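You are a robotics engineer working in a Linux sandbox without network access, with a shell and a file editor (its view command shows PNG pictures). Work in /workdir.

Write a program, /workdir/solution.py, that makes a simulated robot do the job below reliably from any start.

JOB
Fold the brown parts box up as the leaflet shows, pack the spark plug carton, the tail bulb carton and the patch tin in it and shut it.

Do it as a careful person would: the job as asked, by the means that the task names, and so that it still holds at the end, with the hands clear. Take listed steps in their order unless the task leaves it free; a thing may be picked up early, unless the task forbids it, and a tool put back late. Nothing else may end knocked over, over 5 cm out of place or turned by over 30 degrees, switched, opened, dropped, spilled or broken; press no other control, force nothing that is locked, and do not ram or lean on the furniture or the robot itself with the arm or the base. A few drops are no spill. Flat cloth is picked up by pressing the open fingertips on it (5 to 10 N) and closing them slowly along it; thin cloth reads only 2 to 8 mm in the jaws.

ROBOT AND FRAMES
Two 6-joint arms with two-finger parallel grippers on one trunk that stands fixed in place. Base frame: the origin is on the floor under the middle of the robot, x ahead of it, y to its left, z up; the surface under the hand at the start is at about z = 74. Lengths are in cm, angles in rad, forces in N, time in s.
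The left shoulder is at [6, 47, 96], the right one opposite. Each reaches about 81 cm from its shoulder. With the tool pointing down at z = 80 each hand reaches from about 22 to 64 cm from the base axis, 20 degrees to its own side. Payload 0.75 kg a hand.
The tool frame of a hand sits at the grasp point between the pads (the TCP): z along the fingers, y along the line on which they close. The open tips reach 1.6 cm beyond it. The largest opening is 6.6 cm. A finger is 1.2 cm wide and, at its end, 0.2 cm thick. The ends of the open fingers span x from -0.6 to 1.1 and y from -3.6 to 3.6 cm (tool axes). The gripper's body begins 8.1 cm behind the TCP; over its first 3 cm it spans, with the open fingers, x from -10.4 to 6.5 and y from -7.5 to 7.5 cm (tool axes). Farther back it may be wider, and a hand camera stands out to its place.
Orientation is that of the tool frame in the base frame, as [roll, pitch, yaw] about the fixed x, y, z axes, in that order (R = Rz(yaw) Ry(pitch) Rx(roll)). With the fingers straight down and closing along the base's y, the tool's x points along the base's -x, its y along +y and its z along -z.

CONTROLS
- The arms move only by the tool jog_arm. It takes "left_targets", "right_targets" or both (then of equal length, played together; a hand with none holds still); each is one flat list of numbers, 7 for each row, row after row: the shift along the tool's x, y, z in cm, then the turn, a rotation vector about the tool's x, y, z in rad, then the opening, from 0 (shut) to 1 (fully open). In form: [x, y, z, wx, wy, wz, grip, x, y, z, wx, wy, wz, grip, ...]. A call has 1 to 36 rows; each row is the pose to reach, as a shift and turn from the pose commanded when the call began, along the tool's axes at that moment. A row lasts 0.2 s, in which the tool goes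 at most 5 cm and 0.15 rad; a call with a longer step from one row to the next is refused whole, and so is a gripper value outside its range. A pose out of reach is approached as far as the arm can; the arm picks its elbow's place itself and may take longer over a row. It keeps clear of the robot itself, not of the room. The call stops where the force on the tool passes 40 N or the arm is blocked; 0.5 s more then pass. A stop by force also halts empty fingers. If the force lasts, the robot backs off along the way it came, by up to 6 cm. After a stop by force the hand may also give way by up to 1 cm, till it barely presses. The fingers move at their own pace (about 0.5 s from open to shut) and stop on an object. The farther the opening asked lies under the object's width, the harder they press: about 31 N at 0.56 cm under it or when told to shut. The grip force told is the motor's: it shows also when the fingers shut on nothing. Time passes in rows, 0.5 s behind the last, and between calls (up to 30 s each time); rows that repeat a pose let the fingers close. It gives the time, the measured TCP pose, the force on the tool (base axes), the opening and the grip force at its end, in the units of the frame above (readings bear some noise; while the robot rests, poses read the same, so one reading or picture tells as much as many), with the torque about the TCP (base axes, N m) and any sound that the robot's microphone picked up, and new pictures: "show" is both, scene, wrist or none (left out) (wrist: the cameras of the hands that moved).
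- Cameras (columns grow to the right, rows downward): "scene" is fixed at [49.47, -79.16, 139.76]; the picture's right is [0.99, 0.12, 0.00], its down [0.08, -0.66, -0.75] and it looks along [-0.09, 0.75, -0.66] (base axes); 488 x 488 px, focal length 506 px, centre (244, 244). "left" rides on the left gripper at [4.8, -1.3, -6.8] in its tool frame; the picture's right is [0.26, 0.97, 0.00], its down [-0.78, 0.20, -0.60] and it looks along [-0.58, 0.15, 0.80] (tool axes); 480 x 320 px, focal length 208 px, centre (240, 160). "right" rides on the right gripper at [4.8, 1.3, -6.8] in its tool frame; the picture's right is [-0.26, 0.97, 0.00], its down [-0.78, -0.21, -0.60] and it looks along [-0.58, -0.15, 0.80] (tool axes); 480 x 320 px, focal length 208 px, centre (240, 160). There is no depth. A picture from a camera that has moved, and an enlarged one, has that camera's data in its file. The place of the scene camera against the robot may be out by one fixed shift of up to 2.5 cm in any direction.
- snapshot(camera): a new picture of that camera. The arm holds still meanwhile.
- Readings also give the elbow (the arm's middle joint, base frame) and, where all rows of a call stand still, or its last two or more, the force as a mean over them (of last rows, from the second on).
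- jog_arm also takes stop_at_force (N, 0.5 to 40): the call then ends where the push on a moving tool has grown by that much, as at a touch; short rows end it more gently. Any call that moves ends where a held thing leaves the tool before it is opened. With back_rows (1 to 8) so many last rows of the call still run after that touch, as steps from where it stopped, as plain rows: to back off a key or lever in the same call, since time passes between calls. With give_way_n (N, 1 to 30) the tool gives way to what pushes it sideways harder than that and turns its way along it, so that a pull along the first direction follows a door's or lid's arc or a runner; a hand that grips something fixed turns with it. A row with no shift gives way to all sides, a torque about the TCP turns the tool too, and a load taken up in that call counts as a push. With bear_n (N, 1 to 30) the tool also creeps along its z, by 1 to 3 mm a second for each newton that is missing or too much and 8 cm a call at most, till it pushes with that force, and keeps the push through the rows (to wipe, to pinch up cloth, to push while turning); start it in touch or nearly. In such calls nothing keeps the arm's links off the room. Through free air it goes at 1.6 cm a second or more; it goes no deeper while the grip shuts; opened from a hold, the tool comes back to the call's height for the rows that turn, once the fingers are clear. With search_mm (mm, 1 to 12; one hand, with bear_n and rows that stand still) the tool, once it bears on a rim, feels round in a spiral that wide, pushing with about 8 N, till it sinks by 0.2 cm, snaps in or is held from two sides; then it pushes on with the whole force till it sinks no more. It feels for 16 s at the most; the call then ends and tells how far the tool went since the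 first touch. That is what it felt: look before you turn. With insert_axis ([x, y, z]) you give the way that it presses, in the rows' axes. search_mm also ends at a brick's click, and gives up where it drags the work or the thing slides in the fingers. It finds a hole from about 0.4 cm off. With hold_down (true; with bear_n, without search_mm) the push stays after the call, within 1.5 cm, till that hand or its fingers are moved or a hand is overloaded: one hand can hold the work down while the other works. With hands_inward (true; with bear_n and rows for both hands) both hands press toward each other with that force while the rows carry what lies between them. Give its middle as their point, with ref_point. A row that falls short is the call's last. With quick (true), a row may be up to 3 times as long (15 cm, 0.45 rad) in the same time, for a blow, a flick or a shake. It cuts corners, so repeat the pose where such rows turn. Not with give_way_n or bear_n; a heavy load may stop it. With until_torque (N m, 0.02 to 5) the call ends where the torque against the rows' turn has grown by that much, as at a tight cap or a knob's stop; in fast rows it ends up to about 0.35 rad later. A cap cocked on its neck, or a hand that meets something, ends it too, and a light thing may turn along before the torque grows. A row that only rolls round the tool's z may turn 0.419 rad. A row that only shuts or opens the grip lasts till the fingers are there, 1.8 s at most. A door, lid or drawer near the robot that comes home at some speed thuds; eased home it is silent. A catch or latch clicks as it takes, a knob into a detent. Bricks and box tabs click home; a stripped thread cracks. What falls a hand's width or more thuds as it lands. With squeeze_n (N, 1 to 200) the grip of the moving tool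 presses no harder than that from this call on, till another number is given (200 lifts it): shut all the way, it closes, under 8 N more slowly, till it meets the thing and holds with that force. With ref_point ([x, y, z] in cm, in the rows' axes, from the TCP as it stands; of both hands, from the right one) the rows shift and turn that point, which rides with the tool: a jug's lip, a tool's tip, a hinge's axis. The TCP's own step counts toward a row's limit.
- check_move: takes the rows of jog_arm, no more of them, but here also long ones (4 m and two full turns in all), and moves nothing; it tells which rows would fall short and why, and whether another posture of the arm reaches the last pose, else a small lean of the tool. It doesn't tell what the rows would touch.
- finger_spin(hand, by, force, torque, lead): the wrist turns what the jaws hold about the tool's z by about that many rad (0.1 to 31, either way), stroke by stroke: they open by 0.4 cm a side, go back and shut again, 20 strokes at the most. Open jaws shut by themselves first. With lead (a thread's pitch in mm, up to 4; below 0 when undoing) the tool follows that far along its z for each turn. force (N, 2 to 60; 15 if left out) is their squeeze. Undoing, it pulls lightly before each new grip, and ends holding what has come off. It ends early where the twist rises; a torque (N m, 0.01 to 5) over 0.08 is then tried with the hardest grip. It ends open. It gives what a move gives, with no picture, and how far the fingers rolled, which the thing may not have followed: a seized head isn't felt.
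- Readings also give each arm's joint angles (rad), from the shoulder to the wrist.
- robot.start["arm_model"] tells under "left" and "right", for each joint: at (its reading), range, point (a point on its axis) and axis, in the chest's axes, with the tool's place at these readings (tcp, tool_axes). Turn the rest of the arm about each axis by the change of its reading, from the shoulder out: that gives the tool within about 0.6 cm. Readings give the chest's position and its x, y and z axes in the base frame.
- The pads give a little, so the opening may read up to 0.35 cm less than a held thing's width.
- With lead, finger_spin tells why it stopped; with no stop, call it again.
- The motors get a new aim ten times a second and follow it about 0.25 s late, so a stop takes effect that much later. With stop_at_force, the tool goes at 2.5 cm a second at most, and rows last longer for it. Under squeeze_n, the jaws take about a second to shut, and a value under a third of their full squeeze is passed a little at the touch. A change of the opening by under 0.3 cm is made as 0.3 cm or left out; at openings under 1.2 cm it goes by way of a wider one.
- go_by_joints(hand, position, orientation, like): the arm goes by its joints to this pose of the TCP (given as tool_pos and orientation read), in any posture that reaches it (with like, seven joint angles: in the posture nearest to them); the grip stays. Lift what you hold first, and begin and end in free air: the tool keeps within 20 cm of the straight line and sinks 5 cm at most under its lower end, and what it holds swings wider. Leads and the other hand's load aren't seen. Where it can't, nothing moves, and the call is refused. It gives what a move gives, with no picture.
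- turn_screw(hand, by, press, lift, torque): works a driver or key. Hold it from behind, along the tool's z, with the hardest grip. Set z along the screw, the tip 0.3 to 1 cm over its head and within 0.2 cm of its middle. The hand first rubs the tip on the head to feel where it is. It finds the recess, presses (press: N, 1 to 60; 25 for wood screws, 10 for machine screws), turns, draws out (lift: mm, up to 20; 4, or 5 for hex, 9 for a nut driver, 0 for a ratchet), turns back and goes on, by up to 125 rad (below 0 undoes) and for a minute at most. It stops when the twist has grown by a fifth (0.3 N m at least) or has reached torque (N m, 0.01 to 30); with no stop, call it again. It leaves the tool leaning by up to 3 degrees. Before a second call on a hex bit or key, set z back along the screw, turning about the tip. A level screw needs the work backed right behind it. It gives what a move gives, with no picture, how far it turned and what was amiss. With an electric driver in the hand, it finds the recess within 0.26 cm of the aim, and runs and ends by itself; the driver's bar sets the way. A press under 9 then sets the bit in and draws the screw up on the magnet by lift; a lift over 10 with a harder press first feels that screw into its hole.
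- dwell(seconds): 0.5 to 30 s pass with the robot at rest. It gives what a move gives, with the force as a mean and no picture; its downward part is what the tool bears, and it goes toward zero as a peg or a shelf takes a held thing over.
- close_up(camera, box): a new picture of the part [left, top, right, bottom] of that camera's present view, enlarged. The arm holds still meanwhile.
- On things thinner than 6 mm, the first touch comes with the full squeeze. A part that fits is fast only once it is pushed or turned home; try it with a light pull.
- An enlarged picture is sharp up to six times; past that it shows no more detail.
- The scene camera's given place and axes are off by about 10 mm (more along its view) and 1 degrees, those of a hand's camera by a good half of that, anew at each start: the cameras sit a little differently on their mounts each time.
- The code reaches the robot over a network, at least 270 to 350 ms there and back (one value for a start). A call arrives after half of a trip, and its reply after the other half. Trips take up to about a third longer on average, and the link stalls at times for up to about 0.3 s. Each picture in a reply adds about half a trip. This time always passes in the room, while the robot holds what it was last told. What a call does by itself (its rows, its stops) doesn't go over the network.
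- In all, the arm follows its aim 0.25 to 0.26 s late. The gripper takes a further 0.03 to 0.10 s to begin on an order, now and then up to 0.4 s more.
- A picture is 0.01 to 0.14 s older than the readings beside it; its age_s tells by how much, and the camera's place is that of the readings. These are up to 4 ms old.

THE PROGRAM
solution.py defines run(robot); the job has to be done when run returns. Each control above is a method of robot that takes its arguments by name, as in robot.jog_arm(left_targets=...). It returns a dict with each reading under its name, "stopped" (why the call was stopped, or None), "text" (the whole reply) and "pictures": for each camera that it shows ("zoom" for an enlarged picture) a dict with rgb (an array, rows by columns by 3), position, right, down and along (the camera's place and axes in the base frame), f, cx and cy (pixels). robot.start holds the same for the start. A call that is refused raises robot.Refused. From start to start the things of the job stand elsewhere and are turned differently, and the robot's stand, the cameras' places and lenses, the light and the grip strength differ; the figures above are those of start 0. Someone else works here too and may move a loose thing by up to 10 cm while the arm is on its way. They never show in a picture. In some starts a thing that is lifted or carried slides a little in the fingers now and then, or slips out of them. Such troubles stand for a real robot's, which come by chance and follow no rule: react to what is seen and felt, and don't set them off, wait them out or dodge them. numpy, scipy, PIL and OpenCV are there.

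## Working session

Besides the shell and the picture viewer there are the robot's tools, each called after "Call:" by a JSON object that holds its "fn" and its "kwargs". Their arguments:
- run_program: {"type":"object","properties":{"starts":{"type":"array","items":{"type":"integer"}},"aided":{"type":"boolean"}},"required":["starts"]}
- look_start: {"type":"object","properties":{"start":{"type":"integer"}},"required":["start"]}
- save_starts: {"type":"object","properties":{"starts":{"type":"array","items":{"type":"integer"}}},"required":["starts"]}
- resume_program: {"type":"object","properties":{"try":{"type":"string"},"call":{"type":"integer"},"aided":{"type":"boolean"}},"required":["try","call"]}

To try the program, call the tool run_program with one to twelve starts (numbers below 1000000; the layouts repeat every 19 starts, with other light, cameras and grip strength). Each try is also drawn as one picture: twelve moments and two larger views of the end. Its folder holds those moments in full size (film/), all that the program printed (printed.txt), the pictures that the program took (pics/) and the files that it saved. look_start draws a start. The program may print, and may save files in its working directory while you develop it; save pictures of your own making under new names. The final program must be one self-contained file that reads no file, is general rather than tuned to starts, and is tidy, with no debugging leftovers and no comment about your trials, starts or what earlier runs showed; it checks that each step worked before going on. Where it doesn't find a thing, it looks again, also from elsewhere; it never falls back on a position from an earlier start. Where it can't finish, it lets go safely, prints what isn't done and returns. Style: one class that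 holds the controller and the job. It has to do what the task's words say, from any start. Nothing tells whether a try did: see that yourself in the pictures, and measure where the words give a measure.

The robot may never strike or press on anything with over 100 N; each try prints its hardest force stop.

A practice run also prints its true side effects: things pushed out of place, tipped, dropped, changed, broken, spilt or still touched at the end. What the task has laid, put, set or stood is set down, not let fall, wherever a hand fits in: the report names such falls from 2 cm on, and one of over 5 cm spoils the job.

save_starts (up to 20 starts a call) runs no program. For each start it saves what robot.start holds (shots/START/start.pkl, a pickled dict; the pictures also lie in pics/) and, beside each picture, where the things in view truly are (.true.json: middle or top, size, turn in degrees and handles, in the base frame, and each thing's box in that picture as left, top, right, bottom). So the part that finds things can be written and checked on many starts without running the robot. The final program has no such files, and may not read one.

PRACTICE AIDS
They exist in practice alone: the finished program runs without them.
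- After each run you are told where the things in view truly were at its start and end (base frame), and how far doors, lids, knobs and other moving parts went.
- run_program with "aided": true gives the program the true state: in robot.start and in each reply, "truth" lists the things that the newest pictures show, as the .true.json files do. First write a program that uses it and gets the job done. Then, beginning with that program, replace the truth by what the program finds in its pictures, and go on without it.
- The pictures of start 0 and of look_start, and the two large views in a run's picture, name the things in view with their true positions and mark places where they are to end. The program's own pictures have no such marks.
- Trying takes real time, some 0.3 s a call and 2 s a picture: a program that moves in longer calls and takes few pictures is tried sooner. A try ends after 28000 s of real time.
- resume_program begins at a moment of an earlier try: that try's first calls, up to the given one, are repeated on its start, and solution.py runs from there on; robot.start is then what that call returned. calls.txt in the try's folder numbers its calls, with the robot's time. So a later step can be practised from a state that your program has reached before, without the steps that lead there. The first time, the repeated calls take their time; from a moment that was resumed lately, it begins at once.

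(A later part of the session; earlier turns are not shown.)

```bash
cd /workdir; ls; wc -l src/*.py; cat src/a_head.py src/b_sight.py
```

```text
dev
pics
runs
shots
solution.py
src
start0
tools
  208 src/a_head.py
  202 src/b_sight.py
  182 src/c_motion.py
   68 src/d_vision.py
  104 src/e_setup.py
  158 src/f_look.py
  166 src/g_hand.py
  316 src/h_job.py
 1404 total
"""Folds the parts box as its leaflet shows, packs three things in it and shuts it.

Lengths are in cm and forces in N; angles are in degrees, except joint angles and rotation vectors.
The work frame is the base frame, mirrored in y where needed so that the lid lies towards -y.
The box frame has its origin on the table under the middle of the floor, Y towards the lid, X across.
"""
import re
from collections import namedtuple
from contextlib import suppress
from types import SimpleNamespace as Record

import cv2
import numpy as np
from scipy.spatial.transform import Rotation

rad, deg, norm = np.radians, np.degrees, np.linalg.norm


def vec(*values):
    return np.array(values, float)


def rotation(vector):
    return cv2.Rodrigues(np.asarray(vector, float))[0]


def turn_between(start, end):
    """The rotation vector from one orientation to another, in the axes of the first."""
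    return Rotation.from_matrix(start.T @ end).as_rotvec()


def about_y(angle):
    c, s = np.cos(angle), np.sin(angle)
    return np.array([[c, 0, s], [0, 1, 0], [-s, 0, c]])


def about_z(angle):
    c, s = np.cos(angle), np.sin(angle)
    return np.array([[c, -s, 0], [s, c, 0], [0, 0, 1]])


def polar(length, angle):
    return length * vec(np.cos(rad(angle)), np.sin(rad(angle)))


def bearing(vector):
    return deg(np.arctan2(vector[1], vector[0]))


def wrapped(angle, period=360):
    return (angle + period / 2) % period - period / 2


UP = vec(0, 0, 1)
TABLE = 74.0
TABLE_FRICTION = .35

# ---------------------------------------------------------------------------------------------- the arms

UPPER_ARM, FOREARM, HAND = vec(5.95, 0, 30), 30.0, 19.97
JOINT_LOW, JOINT_HIGH = vec(-3.05, -1.81, .035, -3.05, -1.83, -3.05), vec(3.05, 1.22, 3.1, 3.05, 2.2, 3.05)
JOINT_STIFFNESS = vec(43, 215, 215, 78, 37, 10.4)            # N m / rad
JOINT_SAG = vec(0, 2.6, 2.0, 5, 3, 0) / 1000                 # rad per N m of the arm's own weight
JOINT_DRAG = vec(1.3, 1, 3, 1.5, 3, 1) / 1000                # rad of lag from friction ...
JOINT_DRAG_LOADED = vec(0, 1.65, 1, 0, 0, 0) / 1000          # ... and its growth per N m of load
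OPEN = 6.6
TIP = vec(.35, 0, 1.65)                                      # the end of the shut fingers, in tool axes
HEEL = vec(.85, 0, 1.65)                                     # their lowest corner while the tool leans forwards
INNER, MIDDLE, OUTER = -1, 0, 1

Way = namedtuple("Way", "pos rot width force", defaults=(None,) * 4)


def links(shoulder, q):
    """The TCP's place and orientation, and the point and axis of each joint."""
    waist = about_z(q[0])
    upper = waist @ about_y(q[1])
    fore = upper @ about_y(q[2])
    rolled = fore @ about_z(q[3])
    tool = rolled @ about_y(q[4]) @ about_z(q[5])
    elbow = shoulder + upper @ UPPER_ARM
    wrist = elbow + fore[:, 2] * FOREARM
    return Record(pos=wrist + tool[:, 2] * HAND, rot=tool, elbow=elbow, wrist=wrist,
                  crook=shoulder + upper[:, 2] * UPPER_ARM[2],
                  points=np.array([shoulder, shoulder, elbow, wrist, wrist, wrist]),
                  axes=np.array([UP, waist[:, 1], waist[:, 1], fore[:, 2], rolled[:, 1], tool[:, 2]]))


def posture(shoulder, pos, rot):
    """The joint angles for a pose of the TCP, or None where it is out of reach."""
    wrist = pos - rot[:, 2] * HAND - shoulder
    upper, crook = norm(UPPER_ARM), np.arctan2(UPPER_ARM[0], UPPER_ARM[2])
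    cosine = (wrist @ wrist - upper ** 2 - FOREARM ** 2) / (2 * upper * FOREARM)
    if abs(cosine) > 1:
        return None
    bend = np.arccos(cosine)
    waist = np.arctan2(wrist[1], wrist[0])
    lean = np.arctan2(norm(wrist[:2]), wrist[2]) - np.arctan2(FOREARM * np.sin(bend), upper + FOREARM * cosine)
    hand = (about_z(waist) @ about_y(lean + bend)).T @ rot
    q = vec(waist, lean - crook, bend + crook, np.arctan2(hand[1, 2], hand[0, 2]),
            np.arccos(np.clip(hand[2, 2], -1, 1)), np.arctan2(hand[2, 1], -hand[2, 0]))
    return q if ((JOINT_LOW < q) & (q < JOINT_HIGH)).all() else None


def at_ease(shoulder, pos, rot):
    """Whether the arm takes a pose with its elbow and its wrist well bent and its wrist not wound up."""
    q = posture(shoulder, pos, rot)
    return q is not None and q[2] > .85 and q[1] < 1.1 and .3 < q[4] < 2 and abs(q[3]) < 1.2 and abs(q[5]) < 2


def own_weight(arm):
    """The torque (N m) that the weight of the arm, given by its links, puts on each joint."""
    masses = ((.48, arm.elbow, 2), (.85, (arm.elbow + arm.wrist) / 2, 3), (.95, arm.wrist + 8 * arm.rot[:, 2], 5))
    return sum(-.0981 * kg * np.cross(arm.axes, place - arm.points)[:, 2] * (np.arange(6) < carriers)
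               for kg, place, carriers in masses)


def tool_rot(heading, tilt=0, roll=0):
    """The tool pointing down, leaning by tilt towards the heading, with its jaws across that heading.
    The roll raises the finger on the left of the heading."""
    return (about_z(rad(heading)) @ rotation([rad(roll), 0, 0]) @ about_y(-rad(tilt)) @ np.diag([-1., 1, -1]))


# ----------------------------------------------------------------------------------------------- the box

BOARD = .3
WALL = 5.1                                                   # from crease to crease
LID = 14.3
FRONT = 7.65                                                 # from the middle to the front and back creases
SIDE = 9.65
RIM_HEIGHT = 5.45
SET = .62                                                    # the part of a bend that a crease keeps
MIDDLE_STATION, LID_STATION, SHUT_STATION = vec(37, 0, 180), vec(43, -2, 180), vec(41, 0, 180)     # poses of the box

Panel = namedtuple("Panel", "parent hinge outward outline")


def blank_panels():
    """The flat blank: each panel with its parent, its crease and its outline, anticlockwise."""
    def whole(*half):
        return [*half, *((-x, y) for x, y in half[::-1])]

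    panels = {
        "floor": (None, (0, 0), (0, 1), whole((9.65, -7.65), (9.65, 7.65))),
        "front": ("floor", (0, -7.65), (0, -1), whole((9.72, -12.85), (9.72, -7.65))),
        "top": ("front", (0, -12.78), (0, -1), whole((9.33, -13.44), (9.33, -12.78))),
        "inner": ("top", (0, -13.44), (0, -1), whole((8.98, -18.35), (9.3, -13.44))),
        "back": ("floor", (0, 7.65), (0, 1), whole((9.62, 7.65), (9.62, 12.75))),
        "lid": ("back", (0, 12.75), (0, 1), whole((9.23, 12.75), (9.23, 27.1))),
        "flap": ("lid", (0, 27.05), (0, 1), whole((8.72, 27.05), (7.57, 31.45))),
    }
    halves = {
        "side": ("floor", (9.65, 0), (1, 0), [(9.65, -7.3), (14.72, -7.3), (14.72, 7.3), (9.65, 7.3)]),
        "front ear": ("side", (0, -7.3), (0, -1),
                      [(9.95, -13.25), (13.5, -13.25), (14.5, -11.25), (14.5, -7.3), (9.95, -7.3)]),
        "back ear": ("side", (0, 7.3), (0, 1), [(9.95, 7.3), (14.5, 7.3), (14.5, 11.25), (13.5, 13.25), (9.95, 13.25)]),
        "wing": ("lid", (9.2, 0), (1, 0), [(9.2, 13.35), (10.6, 13.85), (11.8, 14.95), (12.7, 16.5), (13.47, 18.2),
                                           (13.47, 24.8), (9.2, 26.4)]),
        "tab": ("inner", (0, -18.35), (0, -1), [(3.75, -18.68), (6.8, -18.68), (7, -18.35), (3.58, -18.35)]),
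    }
    for hand, sign in (("near", 1), ("far", -1)):
        for name, (parent, hinge, outward, outline) in halves.items():
            panels[f"{hand} {name}"] = (f"{hand} side" if parent == "side" else parent, vec(*hinge) * (sign, 1),
                                        vec(*outward) * (sign, 1), (np.array(outline) * (sign, 1))[::sign])
    return {name: Panel(parent, vec(*hinge, BOARD / 2), vec(*outward, 0), np.array(outline, float))
            for name, (parent, hinge, outward, outline) in panels.items()}


PANELS = blank_panels()


def panel_frames(pose, folds):
    """Where each panel's flat coordinates lie in the work frame, as rotations and shifts."""
    frames = {None: (about_z(rad(pose[2])), vec(pose[0], pose[1], TABLE))}
    for name, panel in PANELS.items():
        rot, shift = frames[panel.parent]
        fold = rotation(vec(panel.outward[1], -panel.outward[0], 0) * rad(folds[name]))
        frames[name] = (rot @ fold, shift + rot @ (panel.hinge - fold @ panel.hinge))
    return tuple(np.array([frames[name][part] for name in PANELS]) for part in (0, 1))


def rim_samples(spacing=.6):
    """Points along the rim of both faces of each panel: panel index, point, outward direction, rim direction."""
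    samples = []
    for index, panel in enumerate(PANELS.values()):
        for start, end in zip(panel.outline, np.roll(panel.outline, -1, 0)):
            length = norm(end - start)
            along = (end - start) / length
            for distance in np.linspace(.35, length - .35, int(length / spacing)) if length > 1.2 else ():
                samples += [(index, vec(*(start + along * distance), face), vec(along[1], -along[0], 0), vec(*along, 0))
                            for face in (0, BOARD)]
    return Record(**dict(zip(("panel", "point", "outward", "along"), map(np.array, zip(*samples)))))


RIM = rim_samples()


def carried(way, start, end):
    """Where a way comes to if it rides with the box from one pose to another."""
    turn = about_z(rad(end[2] - start[2]))
    return Way(vec(*end[:2], 0) + turn @ (way.pos - vec(*start[:2], 0)), turn @ way.rot)


def on_lid(back, lid, along=LID, flap=0, down=0, out=0):
    """(Y, z) of a point that lies along the lid, down the flap, and out from the panel's middle plane."""
    last = back + lid + (flap if down else 0)
    return vec(FRONT, BOARD / 2) + polar(WALL, back) + polar(along, back + lid) + polar(down, last) + polar(out, last - 90)

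# ----------------------------------------------------------------------------------------------- pictures

# hue: OpenCV range; vivid: least saturation and chroma; slot: X in the box
Thing = namedtuple("Thing", "size hue vivid slot")
THINGS = {
    "patch tin": Thing(vec(7.5, 4.6, 2.0), (50, 88), (25, 12), 4.3),
    "tail bulb carton": Thing(vec(5.8, 2.8, 2.6), (98, 125), (45, 22), -5.0),
    "spark plug carton": Thing(vec(8.5, 2.4, 2.4), (17, 34), (155, 22), -.8),
}
SLOT_Y = 1.4
GRIP_HEIGHT = 1.0                                            # of the fingertips over a thing's underside


def estimate(residuals, spread, start=None, weight=1.0, rounds=3):
    """Robust Gauss-Newton fit of values expected within spread of zero. Returns them and their information."""
    values = np.zeros(len(spread)) if start is None else start
    for _ in range(rounds):
        misses = residuals(values)
        slopes = np.array([residuals(values + step) - misses for step in np.diag(spread * 1e-4)]) * 1e4
        weighted = slopes * weight / (1 + misses ** 2)
        information = weighted @ slopes.T + np.eye(len(spread))
        values = values - spread * np.linalg.solve(information, weighted @ misses + values / spread)
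    return values, information / np.outer(spread, spread)


def shifted(camera, error):
    return camera[0] + error[:3], rotation(error[3:]) @ camera[1]


def project(view, camera, points):
    """The pixels and depths of points."""
    seen = (points - camera[0]) @ camera[1]
    return seen[..., :2] / np.maximum(seen[..., 2:], .5) * view.focus + view.centre, seen[..., 2]


def sight_lines(view, camera, pixels):
    """The direction through each pixel, per unit of depth."""
    return np.c_[(pixels - view.centre) / view.focus, np.ones(len(pixels))] @ camera[1].T


def look_up(image, pixels, outside=0):
    """The values of a one-channel image at a table of pixels."""
    return cv2.remap(image, pixels.astype("f4"), None, cv2.INTER_LINEAR, borderValue=outside)


def placed(frames, panels, points, moved=True):
    return np.einsum("nij,nj->ni", frames[0][panels], points) + frames[1][panels] * moved


def hits_board(frames, origin, lines):
    """Which of the lines from the origin meet a panel."""
    hit = np.zeros(len(lines), bool)
    for panel, rot, shift in zip(PANELS.values(), *frames):
        start, ways = (origin - shift) @ rot, lines @ rot
        edges = np.roll(panel.outline, -1, 0) - panel.outline
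        normals = edges[:, ::-1] * (1, -1) / norm(edges, axis=1)[:, None]
        normals = np.r_[np.c_[normals, np.zeros(len(edges))], [UP, -UP]]
        limits = np.r_[(normals[:-2, :2] * panel.outline).sum(1), BOARD, 0]
        rates = ways @ normals.T + 1e-12
        reach = (limits - normals @ start) / rates
        hit |= np.where(rates < 0, reach, 0).max(1) < np.where(rates > 0, reach, np.inf).min(1)
    return hit


def silhouette(view, camera, frames):
    """The rim samples that bound the box in a picture, with their pixels, normals and pixels per cm."""
    points = placed(frames, RIM.panel, RIM.point)
    pixels, depths = project(view, camera, points)
    index = np.flatnonzero((depths > 4) & (pixels > 2).all(1) & (pixels < vec(*view.tint.shape[::-1]) - 3).all(1))
    points, pixels, scale = points[index], pixels[index], view.focus / depths[index]
    along = project(view, camera, points + .02 * placed(frames, RIM.panel[index], RIM.along[index], False))[0] - pixels
    outward = RIM.outward[index] + np.outer(RIM.point[index, 2] / BOARD * 2 - 1, UP)
    outward = project(view, camera, points + .02 * placed(frames, RIM.panel[index], outward, False))[0] - pixels
    normals = along[:, ::-1] * (1, -1) / (norm(along, axis=1)[:, None] + 1e-9)
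    normals *= np.sign((normals * outward).sum(1))[:, None]
    free = norm(along, axis=1) > .005 * scale
    for gap in (.02, .45):
        free &= ~hits_board(frames, camera[0], sight_lines(view, camera, pixels + normals * gap * scale[:, None]))
    return Record(index=index[free], pixels=pixels[free], normals=normals[free], scale=scale[free],
                  points=points[free])


def find_edges(view, camera, frames, reach):
    """The edges of brown board in a picture, within reach (cm) of where the silhouette is expected."""
    rim = silhouette(view, camera, frames)
    if not len(rim.index):
        return Record(index=rim.index, pixels=rim.pixels, normals=rim.normals, scale=rim.scale, visible=0)
    radius = np.clip(reach * rim.scale, 2.5, 30)[:, None]
    steps = np.arange(-np.ceil(radius.max()) - 3, radius.max() + 3.1, .5)
    line = rim.pixels[:, None] + rim.normals[:, None] * steps[:, None]
    tint, brown, hidden = look_up(view.tint, line), look_up(view.brown, line), look_up(view.hidden, line, 1)
    steps = steps[6:-6]
    fall = np.maximum(tint[:, 4:-8] - tint[:, 8:-4], 0) * (brown[:, :-12] > .5) * (brown[:, 12:] < .5)
    best = (fall * np.exp(-.5 * (steps / radius) ** 2) * (abs(steps) <= radius)).argmax(1)
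    weights = (fall * (abs(steps - steps[best, None]) <= 1)) ** 2
    offsets = weights @ steps / (weights.sum(1) + 1e-9)
    rows = np.arange(len(best))
    found = (fall[rows, best] > .15 * view.contrast) & (np.maximum(hidden[rows, best], hidden[rows, best + 12]) < .1)
    return Record(index=rim.index[found], pixels=(rim.pixels + rim.normals * offsets[:, None])[found],
                  normals=rim.normals[found], scale=rim.scale[found],
                  visible=(hidden[:, len(steps) // 2:len(steps) // 2 + 13].max(1) < .1).sum())


def align(views, pose, folds, spreads, reaches):
    """Fits the box's pose, some of its folds and the cameras' errors to the edges in the views.
    spreads: those of the pose, of the folds by name, and of each view's camera."""
    pose_spread, fold_spreads, camera_spreads = spreads
    first = 3 + len(fold_spreads)
    spread = np.concatenate([pose_spread, list(fold_spreads.values()), *camera_spreads])

    def state(values):
        changed = {name: folds[name] + change for name, change in zip(fold_spreads, values[3:])}
        cameras = [shifted(view.camera, error) for view, error in zip(views, values[first:].reshape(-1, 6))]
        return pose + values[:3], {**folds, **changed}, cameras

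    def misses(values):
        *box, cameras = state(values)
        frames = panel_frames(*box)
        return np.concatenate([
            ((project(view, camera, placed(frames, RIM.panel[found.index], RIM.point[found.index]))[0] - found.pixels)
             * found.normals).sum(1) / (.4 + found.scale * max(.04, reach / 5))
            for view, camera, found in zip(views, cameras, edges)])

    values = np.zeros(len(spread))
    for reach in reaches:
        *box, cameras = state(values)
        edges = [find_edges(view, camera, panel_frames(*box), reach) for view, camera in zip(views, cameras)]
        values, information = estimate(misses, spread, values, weight=.2)
    matched = (abs(misses(values)) < 2).sum()
    pose, folds, cameras = state(values)
    doubt = np.sqrt(np.diag(np.linalg.inv(information)))
    return Record(pose=pose, folds=folds, cameras=cameras, matched=matched, information=information,
                  share=matched / max(1, sum(found.visible for found in edges)),
                  doubt=doubt[:3], fold_doubt=dict(zip(fold_spreads, doubt[3:])))


def agreement(view, pose, folds, shifts):
    """For each shift of the box, how many points on both sides of its silhouette agree with the picture."""
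    rim = silhouette(view, view.camera, panel_frames(pose, folds))
    some = slice(None, None, len(rim.index) // 150 + 1)
    across = np.c_[rim.normals[some], np.zeros(len(rim.index[some]))] @ view.camera[1].T
    score = np.zeros(len(shifts))
    for side in (-1, 1) if len(across) else ():
        pixels, depths = project(view, view.camera, rim.points[some] + .6 * side * across + shifts[:, None])
        score -= side * (look_up(view.evidence, pixels) * (depths > 2)).sum(1) * some.step
    return score


def search(views, pose, folds, span, turn):
    """The pose within span (cm) and turn (degrees) at which the box's silhouette fits the views best."""
    for spacing in (1.5, .5):
        grid, turns = (step * np.arange(-(most // step), most // step + 1)
                       for most, step in ((span, spacing), (turn, 3 * spacing)))
        shifts = np.array([(x, y, 0) for x in grid for y in grid])
        scores = np.array([sum(agreement(view, pose + angle * UP, folds, shifts) for view in views) for angle in turns])
        angle, shift = np.unravel_index(scores.argmax(), scores.shape)
        pose, span, turn = pose + shifts[shift] + turns[angle] * UP, 1.5, 4.5
    return pose


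def fit_thing(view, thing, floor):
    """Fits the thing's shape to each patch of its colour in a view. Returns pairs of misfit (cm) and pose."""
    hue, saturation, _ = cv2.split(cv2.cvtColor(view.balanced, cv2.COLOR_RGB2HSV))
    mask = ((thing.hue[0] <= hue) & (hue <= thing.hue[1]) & (saturation > thing.vivid[0])
            & (np.ptp(view.balanced, 2) > thing.vivid[1]))
    count, labels = cv2.connectedComponents(cv2.dilate(mask.astype("u1"), np.ones((7, 7), "u1")))
    corners = np.array([(x, y, z) for x in (-.5, .5) for y in (-.5, .5) for z in (0, 1)]) * thing.size
    ways = np.array([polar(1, angle) for angle in range(0, 360, 10)])
    found = []
    for label in range(1, count):
        patch = np.argwhere((labels == label) & mask)[:, ::-1].astype(float)
        line = sight_lines(view, view.camera, patch.mean(0)[None])[0]
        depth = (TABLE + floor + thing.size[2] / 2 - view.camera[0][2]) / min(line[2], -1e-3)
        middle, scale = view.camera[0] + line * depth, view.focus / depth
        if len(patch) < .5 * thing.size[1] * thing.size[2] * scale ** 2 or not (20 < middle[0] < 80 and abs(middle[1]) < 65):
            continue
        farthest = patch[(patch @ ways.T).argmax(0)]
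        covered = look_up(view.hidden, (farthest + 3 * ways)[None], 1)[0] > .5

        def misses(values):
            points = corners @ about_z(rad(heading + values[2])).T + vec(*(middle[:2] + values[:2]), TABLE + floor)
            gaps = (project(view, view.camera, points)[0] @ ways.T).max(0) - (farthest * ways).sum(1) + values[3]
            return np.where(covered & (gaps > 0), 0, gaps) / (1 + .1 * scale)

        fits = []
        for heading in (0, 45, 90, 135):
            values = estimate(misses, vec(3, 3, 30, .4), rounds=8)[0]
            fits.append((abs(misses(values)).mean() * (1 / scale + .1) + .3 * covered.mean() + .2 / scale,
                         vec(*(middle[:2] + values[:2]), heading + values[2])))
        found.append(min(fits, key=lambda fit: fit[0]))
    return found


class Miss(Exception):
    """A step did not come off."""


# turn from the blank's bearing, distance beyond it, height, spin, tilt, roll
SWEEP = ((0, -12, 22, 0, 15, 0), (8, -4, 15, 55, 10, 0), (4, -4, 13, 60, 5, 30), (0, 0, 12, 10, 35, 0),
         (-6, 0, 15, -50, 15, 0), (-4, 0, 13, -55, 5, -30), (0, -8, 11, 5, 5, 0), (0, -4, 20, 0, 10, 0))
```

```bash
cd /workdir; cat src/c_motion.py src/d_vision.py src/e_setup.py
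```

```text
class BoxJob:
    """Drives the two arms through the job."""

    def __init__(self, robot):
        self.robot, self.reply = robot, robot.start
        self.clicks = 0
        self.scene_error = np.zeros(6)
        self.scene_picture = robot.start["pictures"].get("scene")
        self.pose, self.folds = vec(43, 5, 180), dict.fromkeys(PANELS, 0.0)
        self.places, self.packed, self.locked = {}, set(), False
        self.take_arms(mirrored=False)

    # ------------------------------------------------------------------------------------------ readings

    def take_arms(self, mirrored):
        """Assigns the arm on the side of the box's front wall and the arm on the side of its lid."""
        self.mirror = vec(1, -1 if mirrored else 1, 1)
        self.arms = self.front_arm, self.lid_arm = [
            Record(name=name, side=side, shoulder=vec(6, 47 * side, 96), offsets=np.zeros(6), eye=np.zeros(6),
                   trim=np.zeros(6), heading=np.zeros(6), toe=TIP, width=OPEN)
            for name, side in zip(("right", "left") if mirrored else ("left", "right"), (1, -1))]
        for arm in self.arms:
            self.resync(arm)
            self.aim_at_rest(arm)

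    def call(self, control, **arguments):
        reply = getattr(self.robot, control)(**arguments)
        if "left_joint angles" in reply:
            self.reply = reply
        self.clicks += sum(line.count("click") for line in reply["text"].splitlines() if "heard" in line)
        return reply

    def joints(self, arm):
        """The joint angles as read."""
        angles = vec(*self.reply[arm.name + "_joint angles"])[[0, 1, 3, 4, 5, 6]]
        return angles * (vec(-1, 1, 1, -1, 1, -1) if arm.side > 0 else 1)

    def measured(self, arm):
        return links(arm.shoulder, self.joints(arm) + arm.offsets)

    def opening(self, arm):
        return self.reply[arm.name + "_width"]

    def other(self, arm):
        return self.lid_arm if arm is self.front_arm else self.front_arm

    def box_rot(self):
        return about_z(rad(self.pose[2]))

    def from_box(self, *point):
        return vec(*self.pose[:2], TABLE) + self.box_rot() @ point

    def to_box(self, point):
        return (point - vec(*self.pose[:2], TABLE)) @ self.box_rot()

    # -------------------------------------------------------------------------------------------- motion

    def resync(self, arm):
        """Takes the pose that the arm rests in as the one it was last told."""
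        q = self.joints(arm)
        told = links(arm.shoulder, q - JOINT_SAG * own_weight(links(arm.shoulder, q)))
        arm.told = Way(*shifted((told.pos, told.rot), arm.trim), arm.width)

    def aim_at_rest(self, arm):
        now = self.measured(arm)
        arm.aim, arm.last = Way(now.pos, now.rot, arm.width, np.zeros(3)), self.joints(arm) + arm.offsets

    def command(self, arm, q, force, width):
        """The pose to tell so that the soft arm comes to the posture q and pushes with the force."""
        now = links(arm.shoulder, q)
        weight = own_weight(now)
        push = np.cross(now.axes, now.pos + now.rot @ arm.toe - now.points) @ force / 100
        q = q + push / JOINT_STIFFNESS
        arm.heading, arm.last = np.clip(arm.heading + (q - arm.last) / .002, -1, 1), q
        drag = arm.heading * (JOINT_DRAG + JOINT_DRAG_LOADED * abs(weight - push))
        told = links(arm.shoulder, q - arm.offsets + drag - JOINT_SAG * weight)
        return Way(*shifted((told.pos, told.rot), arm.trim), width)

    def rows(self, arm, ways, step, turn):
        """Commands that lead through the ways, in steps of at most step (cm) and turn (rad)."""
        start, path = arm.aim, []
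        for way in ways:
            end = Way(*(old if new is None else new for old, new in zip(start, way)))
            spin = turn_between(start.rot, end.rot)
            count = max(norm(end.pos - start.pos) / step, norm(spin) / turn, norm(end.force - start.force) / 4)
            for part in np.linspace(0, 1, max(1, int(np.ceil(count))) + 1)[1:]:
                q = posture(arm.shoulder, start.pos + (end.pos - start.pos) * part, start.rot @ rotation(spin * part))
                if q is None:
                    raise Miss("a place is out of reach")
                path.append((q, start.force + (end.force - start.force) * part, end.width))
            start = end
        arm.aim = start
        return [self.command(arm, *point) for point in path]

    def send(self, plans, rest=1, **options):
        """Plays the commands of one or both arms, given as pairs of arm and rows."""
        arms = [arm for arm, _ in plans]
        queue = [[rows[min(index, len(rows) - 1)] for _, rows in plans]
                 for index in range(max(len(rows) for _, rows in plans) + rest)]
        while queue:
            path, last = [], [arm.told for arm in arms]
            while queue and len(path) < 36:
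                spins = [turn_between(old.rot, new.rot) for old, new in zip(last, queue[0])]
                parts = int(max(max(norm(new.pos - old.pos) / 4.5, norm(spin) / .145)
                                for old, new, spin in zip(last, queue[0], spins))) + 1
                last = queue.pop(0) if parts == 1 else [
                    Way(old.pos + (new.pos - old.pos) / parts, old.rot @ rotation(spin / parts), old.width)
                    for old, new, spin in zip(last, queue[0], spins)]
                path.append(last)
            for arm, rows in zip(arms, zip(*path)):
                options[arm.name + "_targets"] = [float(value) for row in rows for value in (
                    *((row.pos - arm.told.pos) @ arm.told.rot * self.mirror),
                    *(turn_between(arm.told.rot, row.rot) * self.mirror * self.mirror[1]),
                    np.clip(row.width / OPEN, 0, 1))]
                arm.told, arm.width = rows[-1], rows[-1].width
            stopped = self.call("jog_arm", **options)["stopped"]
            if stopped:
                for arm in arms:
                    self.resync(arm)
                if "held thing" not in stopped:
                    for arm in arms:
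                        self.aim_at_rest(arm)
                    raise Miss("the hand was stopped")
                queue[:0] = path[int(re.search(r"row (\d+)", stopped).group(1)) - 1:]

    def move(self, arm, *ways, step=2.5, turn=.11, **options):
        self.send([(arm, self.rows(arm, ways, step, turn))], **options)

    def move_both(self, ways, step=2.5, turn=.11, **options):
        self.send([(arm, self.rows(arm, own, step, turn)) for arm, own in zip(self.arms, ways)], **options)

    def settle(self, arm):
        """Trims away what the arm, in free air, still lacks of its aim."""
        for _ in range(2):
            now = self.measured(arm)
            error = np.r_[arm.aim.pos - now.pos, now.rot @ turn_between(now.rot, arm.aim.rot)]
            if norm(error[:3]) < .15 and norm(error[3:]) < .012:
                return
            arm.trim += error * vec(.75, .75, .75, .5, .5, .5)
            q = posture(arm.shoulder, arm.aim.pos, arm.aim.rot)
            arm.last = q - .75 * (q - self.joints(arm) - arm.offsets)
            self.send([(arm, [self.command(arm, q, np.zeros(3), arm.width)])])

    def swing(self, arm, way, height):
        """Ways that rise to a height over the table, swing by the joints to the way's end and sink to it."""
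        ends = [Way(vec(*end.pos[:2], max(end.pos[2], TABLE + height + TIP[2])), end.rot) for end in (arm.aim, way)]
        first, last = (posture(arm.shoulder, end.pos, end.rot) for end in ends)
        if first is None or last is None:
            raise Miss("a place is out of reach")
        fine = [links(arm.shoulder, q) for q in np.linspace(first, last, 61)]
        for now, level in zip(fine, np.linspace(ends[0].pos[2], ends[1].pos[2], 61)):
            now.pos[2] = max(now.pos[2], level)
        effort = np.cumsum([0] + [max(norm(b.pos - a.pos) / 3.2, norm(turn_between(a.rot, b.rot)) / .12)
                                  for a, b in zip(fine, fine[1:])])
        picks = np.searchsorted(effort, np.linspace(0, effort[-1], int(effort[-1]) + 2)[1:-1])
        return [Way(force=np.zeros(3)), ends[0], *(Way(fine[i].pos, fine[i].rot, way.width) for i in picks), ends[1], way]

    def travel(self, arm, way, height=9.0):
        self.move(arm, *self.swing(arm, way, height), step=4, turn=.14)

    def rest_way(self, arm, higher=0):
        return Way(vec(27, 46 * arm.side, 98 + higher), tool_rot(0, 10), OPEN)

    def park(self, arm, height=9.0):
        if norm(arm.aim.pos - self.rest_way(arm).pos) > 1:
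            self.travel(arm, self.rest_way(arm), height)

    def way(self, arm, point, rot, width=None, force=(0, 0, 0), toe=TIP):
        """The way that brings a point of the tool to a point of the box frame, pushing with a force in its axes."""
        arm.toe = toe
        return Way(self.from_box(*point) - rot @ toe, rot, width, self.box_rot() @ force)

    def leaning(self, arm, points, heading=None):
        """The most upright orientation, leaning away from the shoulder, in which the arm reaches points with ease."""
        away = bearing(np.mean(points, 0) - arm.shoulder)
        heading = away if heading is None else heading
        for lean in range(8, 50, 4):
            rot = tool_rot(heading, *polar(lean, away - heading))
            if all(at_ease(arm.shoulder, point - rot @ TIP, rot) for point in points):
                return rot
        raise Miss("a place is out of reach")

    # -------------------------------------------------------------------------------------------- vision

    def body(self, arm):
        """Spheres that cover an arm."""
        now, half = self.measured(arm), self.opening(arm) / 2
        tool = [((0, 0, -20), (0, 0, -11), 4), ((0, -7, -9.5), (0, 7, -9.5), 2.2), ((-8, 0, -11), (3, 0, -11), 2.5),
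                ((-8, 0, -11), (-9, 0, -12), 4), ((5, 0, -8), (4, 0, -10), 1.8),
                ((.3, half, 1), (0, half + 1.5, -8), 1.2),
                ((.3, -half, 1), (0, -half - 1.5, -8), 1.2)]
        bars = [(arm.shoulder - 12 * UP, arm.shoulder, 7), (arm.shoulder, now.crook, 4), (now.crook, now.elbow, 4.5),
                (now.elbow, now.wrist, 4), *((now.pos + now.rot @ a, now.pos + now.rot @ b, r) for a, b, r in tool)]
        return np.array([(*point, radius) for start, end, radius in bars
                         for point in np.linspace(start, end, int(1.5 * norm(end - start) / radius) + 2)])

    def camera_of(self, view, errors=None):
        """Where a view was taken from, given the arm's joint offsets and eye error, or the scene camera's error."""
        if view.arm is None:
            return shifted(view.given, self.scene_error if errors is None else errors)
        errors = np.r_[view.arm.offsets, view.arm.eye] if errors is None else errors
        read, true = links(view.arm.shoulder, view.joints), links(view.arm.shoulder, view.joints + errors[:6])
        place, axes = shifted(((view.given[0] - read.pos) @ read.rot, read.rot.T @ view.given[1]), errors[6:])
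        return true.pos + true.rot @ place, true.rot @ axes

    def view_of(self, picture, arm=None):
        """A picture with its camera and with what it shows of brown board."""
        axes = Rotation.from_matrix(np.stack([picture["right"], picture["down"], picture["along"]], 1)).as_matrix()
        view = Record(arm=arm, joints=arm and self.joints(arm), focus=picture["f"],
                      centre=vec(picture["cx"], picture["cy"]) - .5,
                      given=(self.mirror * picture["position"], self.mirror[:, None] * axes))
        view.camera = self.camera_of(view)
        rgb = cv2.GaussianBlur(picture["rgb"].astype("f4"), (0, 0), .7)
        hidden = np.zeros(rgb.shape[:2], "u1")
        spheres = np.concatenate([self.body(other) for other in self.arms])
        for (pixel, depth), radius in zip(zip(*project(view, view.camera, spheres[:, :3])), spheres[:, 3]):
            if depth > 2 * radius + 1:
                cv2.circle(hidden, tuple(int(value) for value in pixel), int(radius * view.focus / depth), 1, -1)
        warmth = (rgb[..., 0] - rgb[..., 2]) / (rgb[..., 0] + rgb[..., 2] + 20)
        plain = (abs(warmth) < .1) & (rgb.mean(2) > 45) & (rgb.mean(2) < 160) & (hidden == 0)
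        grey = np.median(rgb[plain], 0) if plain.sum() > 500 else vec(90, 90, 90)
        rgb *= (grey.mean() / grey).astype("f4")
        view.balanced = np.clip(rgb, 0, 255).astype("u1")
        view.tint = rgb[..., 0] - rgb[..., 2]
        warmth = view.tint / (rgb[..., 0] + rgb[..., 2] + 20)
        brown = (warmth > .11) & (rgb[..., 0] > rgb[..., 1]) & (warmth < .5) & (view.tint > 22)
        dark = cv2.morphologyEx(((rgb.max(2) < .55 * grey.mean()) & ~brown).astype("u1"), cv2.MORPH_OPEN,
                                np.ones((7, 7), "u1"))
        hidden |= cv2.dilate(dark, np.ones((5, 5), "u1"))
        view.brown, view.hidden = brown.astype("f4"), hidden.astype("f4")
        view.contrast = np.median(view.tint[brown]) if brown.any() else 50
        view.evidence = cv2.GaussianBlur(np.where(brown, 1, view.hidden - 1).astype("f4"), (0, 0), 2)
        return view

    def hand_view(self, arm):
        return self.view_of(self.call("snapshot", camera=arm.name)["pictures"][arm.name], arm)

    def scene_view(self, around=None, radius=30):
        """A new picture of the scene camera, enlarged around a point if one is given."""
        if around is None:
            self.scene_picture = self.call("snapshot", camera="scene")["pictures"]["scene"]
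            return self.view_of(self.scene_picture)
        whole = self.view_of(self.scene_picture)
        pixel, depth = project(whole, whole.camera, around)
        size = vec(*whole.tint.shape[::-1])
        half = int(min(radius * whole.focus / depth, size.min() / 2))
        middle = np.clip(pixel, half, size - half).astype(int)
        box = [int(value) for value in (*(middle - half), *(middle + half))]
        return self.view_of(self.call("close_up", camera="scene", box=box)["pictures"]["zoom"])

    # --------------------------------------------------------------------------------------- calibration

    def find_blank(self):
        """Finds the flat blank in the scene picture and assigns the arms to its ends."""
        for attempt in range(3):
            self.move_both([self.swing(arm, self.rest_way(arm, 6 * attempt), 9) for arm in self.arms], step=4, turn=.14)
            self.pose = search([self.scene_view()], vec(43, 5, 180), self.folds, 24, 180)
            seen = self.sighting(self.scene_view(self.from_box(0, 6, 0)))
            if seen.good:
                break
        else:
            raise Miss("the flat box was not found")
        if abs(wrapped(self.pose[2])) < 90:
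            self.pose = vec(self.pose[0], -self.pose[1], 180 - self.pose[2])
            self.take_arms(mirrored=True)
        self.pose[2] %= 360

    def sweep_ways(self, arm):
        """Varied poses from which the hand's camera sees the flat blank."""
        middle = self.from_box(0, 4 - 9 * arm.side, 0) - arm.shoulder
        for turn, distance, height, spin, tilt, roll in SWEEP:
            heading = bearing(middle) + turn * arm.side
            rot = tool_rot(heading + spin * arm.side, tilt, roll * arm.side)
            for reach in min(norm(middle[:2]), 56) + distance - np.arange(0, 20, 2):
                pos = vec(*(arm.shoulder[:2] + polar(reach, heading)), TABLE + height)
                q = posture(arm.shoulder, pos, rot)
                if q is not None and q[2] > .9 and q[4] > .35 and pos[0] < 52:
                    yield Way(pos, rot, OPEN)
                    break

    def sighting(self, view):
        """Where a view's camera stands against the flat blank, and the weights of that finding."""
        pose = search([view], self.pose, self.folds, 7.5, 9)
        fit = align([view], pose, self.folds, (np.full(3, 1e-3), {}, [vec(3, 3, 3, .15, .15, .15)]),
                    (2, 1.2, .7, .4, .2, .2))
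        doubt = np.linalg.inv(fit.information)[3:, 3:] + np.diag(vec(.06, .06, .06, .002, .002, .002) ** 2)
        return Record(view=view, pose=pose, camera=fit.cameras[0], good=fit.share > .75 and fit.matched > 30,
                      weights=np.linalg.cholesky(np.linalg.inv(doubt)).T)

    def fingertip_misses(self, views):
        """A function of an arm's errors: by how many pixels its open fingertips miss their outline in its views."""
        view, arm = views[0], views[0].arm
        brightest = np.max([other.balanced.max(2) for other in views], 0)
        dark = np.argwhere(brightest < .5 * np.median(brightest))[:, ::-1]

        def finger(side, errors):
            now = links(arm.shoulder, view.joints + errors[:6])
            points = np.array([(-.15, 3.3, TIP[2]), (.85, 3.3, TIP[2]), (.35, 4, -1)]) * (1, side, 1)
            return project(view, self.camera_of(view, errors), now.pos + points @ now.rot.T)[0]

        tips = []
        for side in (-1, 1):
            *corners, root = finger(side, np.zeros(12))
            tip = np.mean(corners, 0)
            ways = np.array([polar(1, bearing(tip - root) + angle) for angle in (-40, -20, 0, 20, 40)])
            near = dark[norm(dark - tip, axis=1) < 45]
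            if len(near) > 100:
                tips.append((side, ways, (near @ ways.T).max(0) + .7))
        return lambda errors: [(finger(side, errors)[:2] @ ways.T).max(0) - outline for side, ways, outline in tips]

    def fit_errors(self, sightings):
        """Fits the blank's pose and the errors of the joints and the cameras to the sightings."""
        hand = np.r_[np.full(6, .045), .4, .4, .5, .008, .008, .008]
        spread = np.r_[5, 5, 8, 1.5, 1.5, 1.5, .015, .015, .015, hand, hand]
        share = {None: slice(3, 9), self.front_arm.name: slice(9, 21), self.lid_arm.name: slice(21, 33)}
        fingers = {arm.name: self.fingertip_misses([seen.view for seen in sightings if seen.view.arm is arm])
                   for arm in self.arms}

        def misses(values):
            pose = self.pose + values[:3]
            result = [miss / 3 for name, tips in fingers.items() for miss in tips(values[share[name]])]
            for seen in sightings:
                place, axes = self.camera_of(seen.view, values[share[seen.view.arm and seen.view.arm.name]])
                turn = about_z(rad(seen.pose[2] - pose[2]))
                place = turn @ (place - vec(*pose[:2], 0)) + vec(*seen.pose[:2], 0)
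                spin = turn_between(np.eye(3), turn @ axes @ seen.camera[1].T)
                result.append(seen.weights @ np.r_[place - seen.camera[0], spin] / 2)
            return np.concatenate(result)

        values = estimate(misses, spread, weight=4, rounds=12)[0]
        self.pose, self.scene_error = self.pose + values[:3], values[share[None]]
        for arm in self.arms:
            arm.offsets, arm.eye = values[share[arm.name]].reshape(2, 6)
            self.aim_at_rest(arm)

    def calibrate(self):
        """Looks at the flat blank from many poses, to learn where the hands and the cameras truly are."""
        self.find_blank()
        self.look()
        sightings = [self.sighting(self.scene_view(self.from_box(0, 6, 0)))]
        for arm in self.arms:
            for attempt in range(2):
                for way in self.sweep_ways(arm):
                    self.travel(arm, way._replace(pos=way.pos + 4 * attempt * UP))
                    sightings.append(self.sighting(self.hand_view(arm)))
                if sum(seen.good for seen in sightings if seen.view.arm is arm) > 3:
                    break
            else:
                raise Miss("a hand's camera does not make out the flat box")
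            self.park(arm)
        if self.look() > .5:
            raise Miss("the box was moved while it was being measured")
        self.fit_errors([seen for seen in sightings if seen.good])
```

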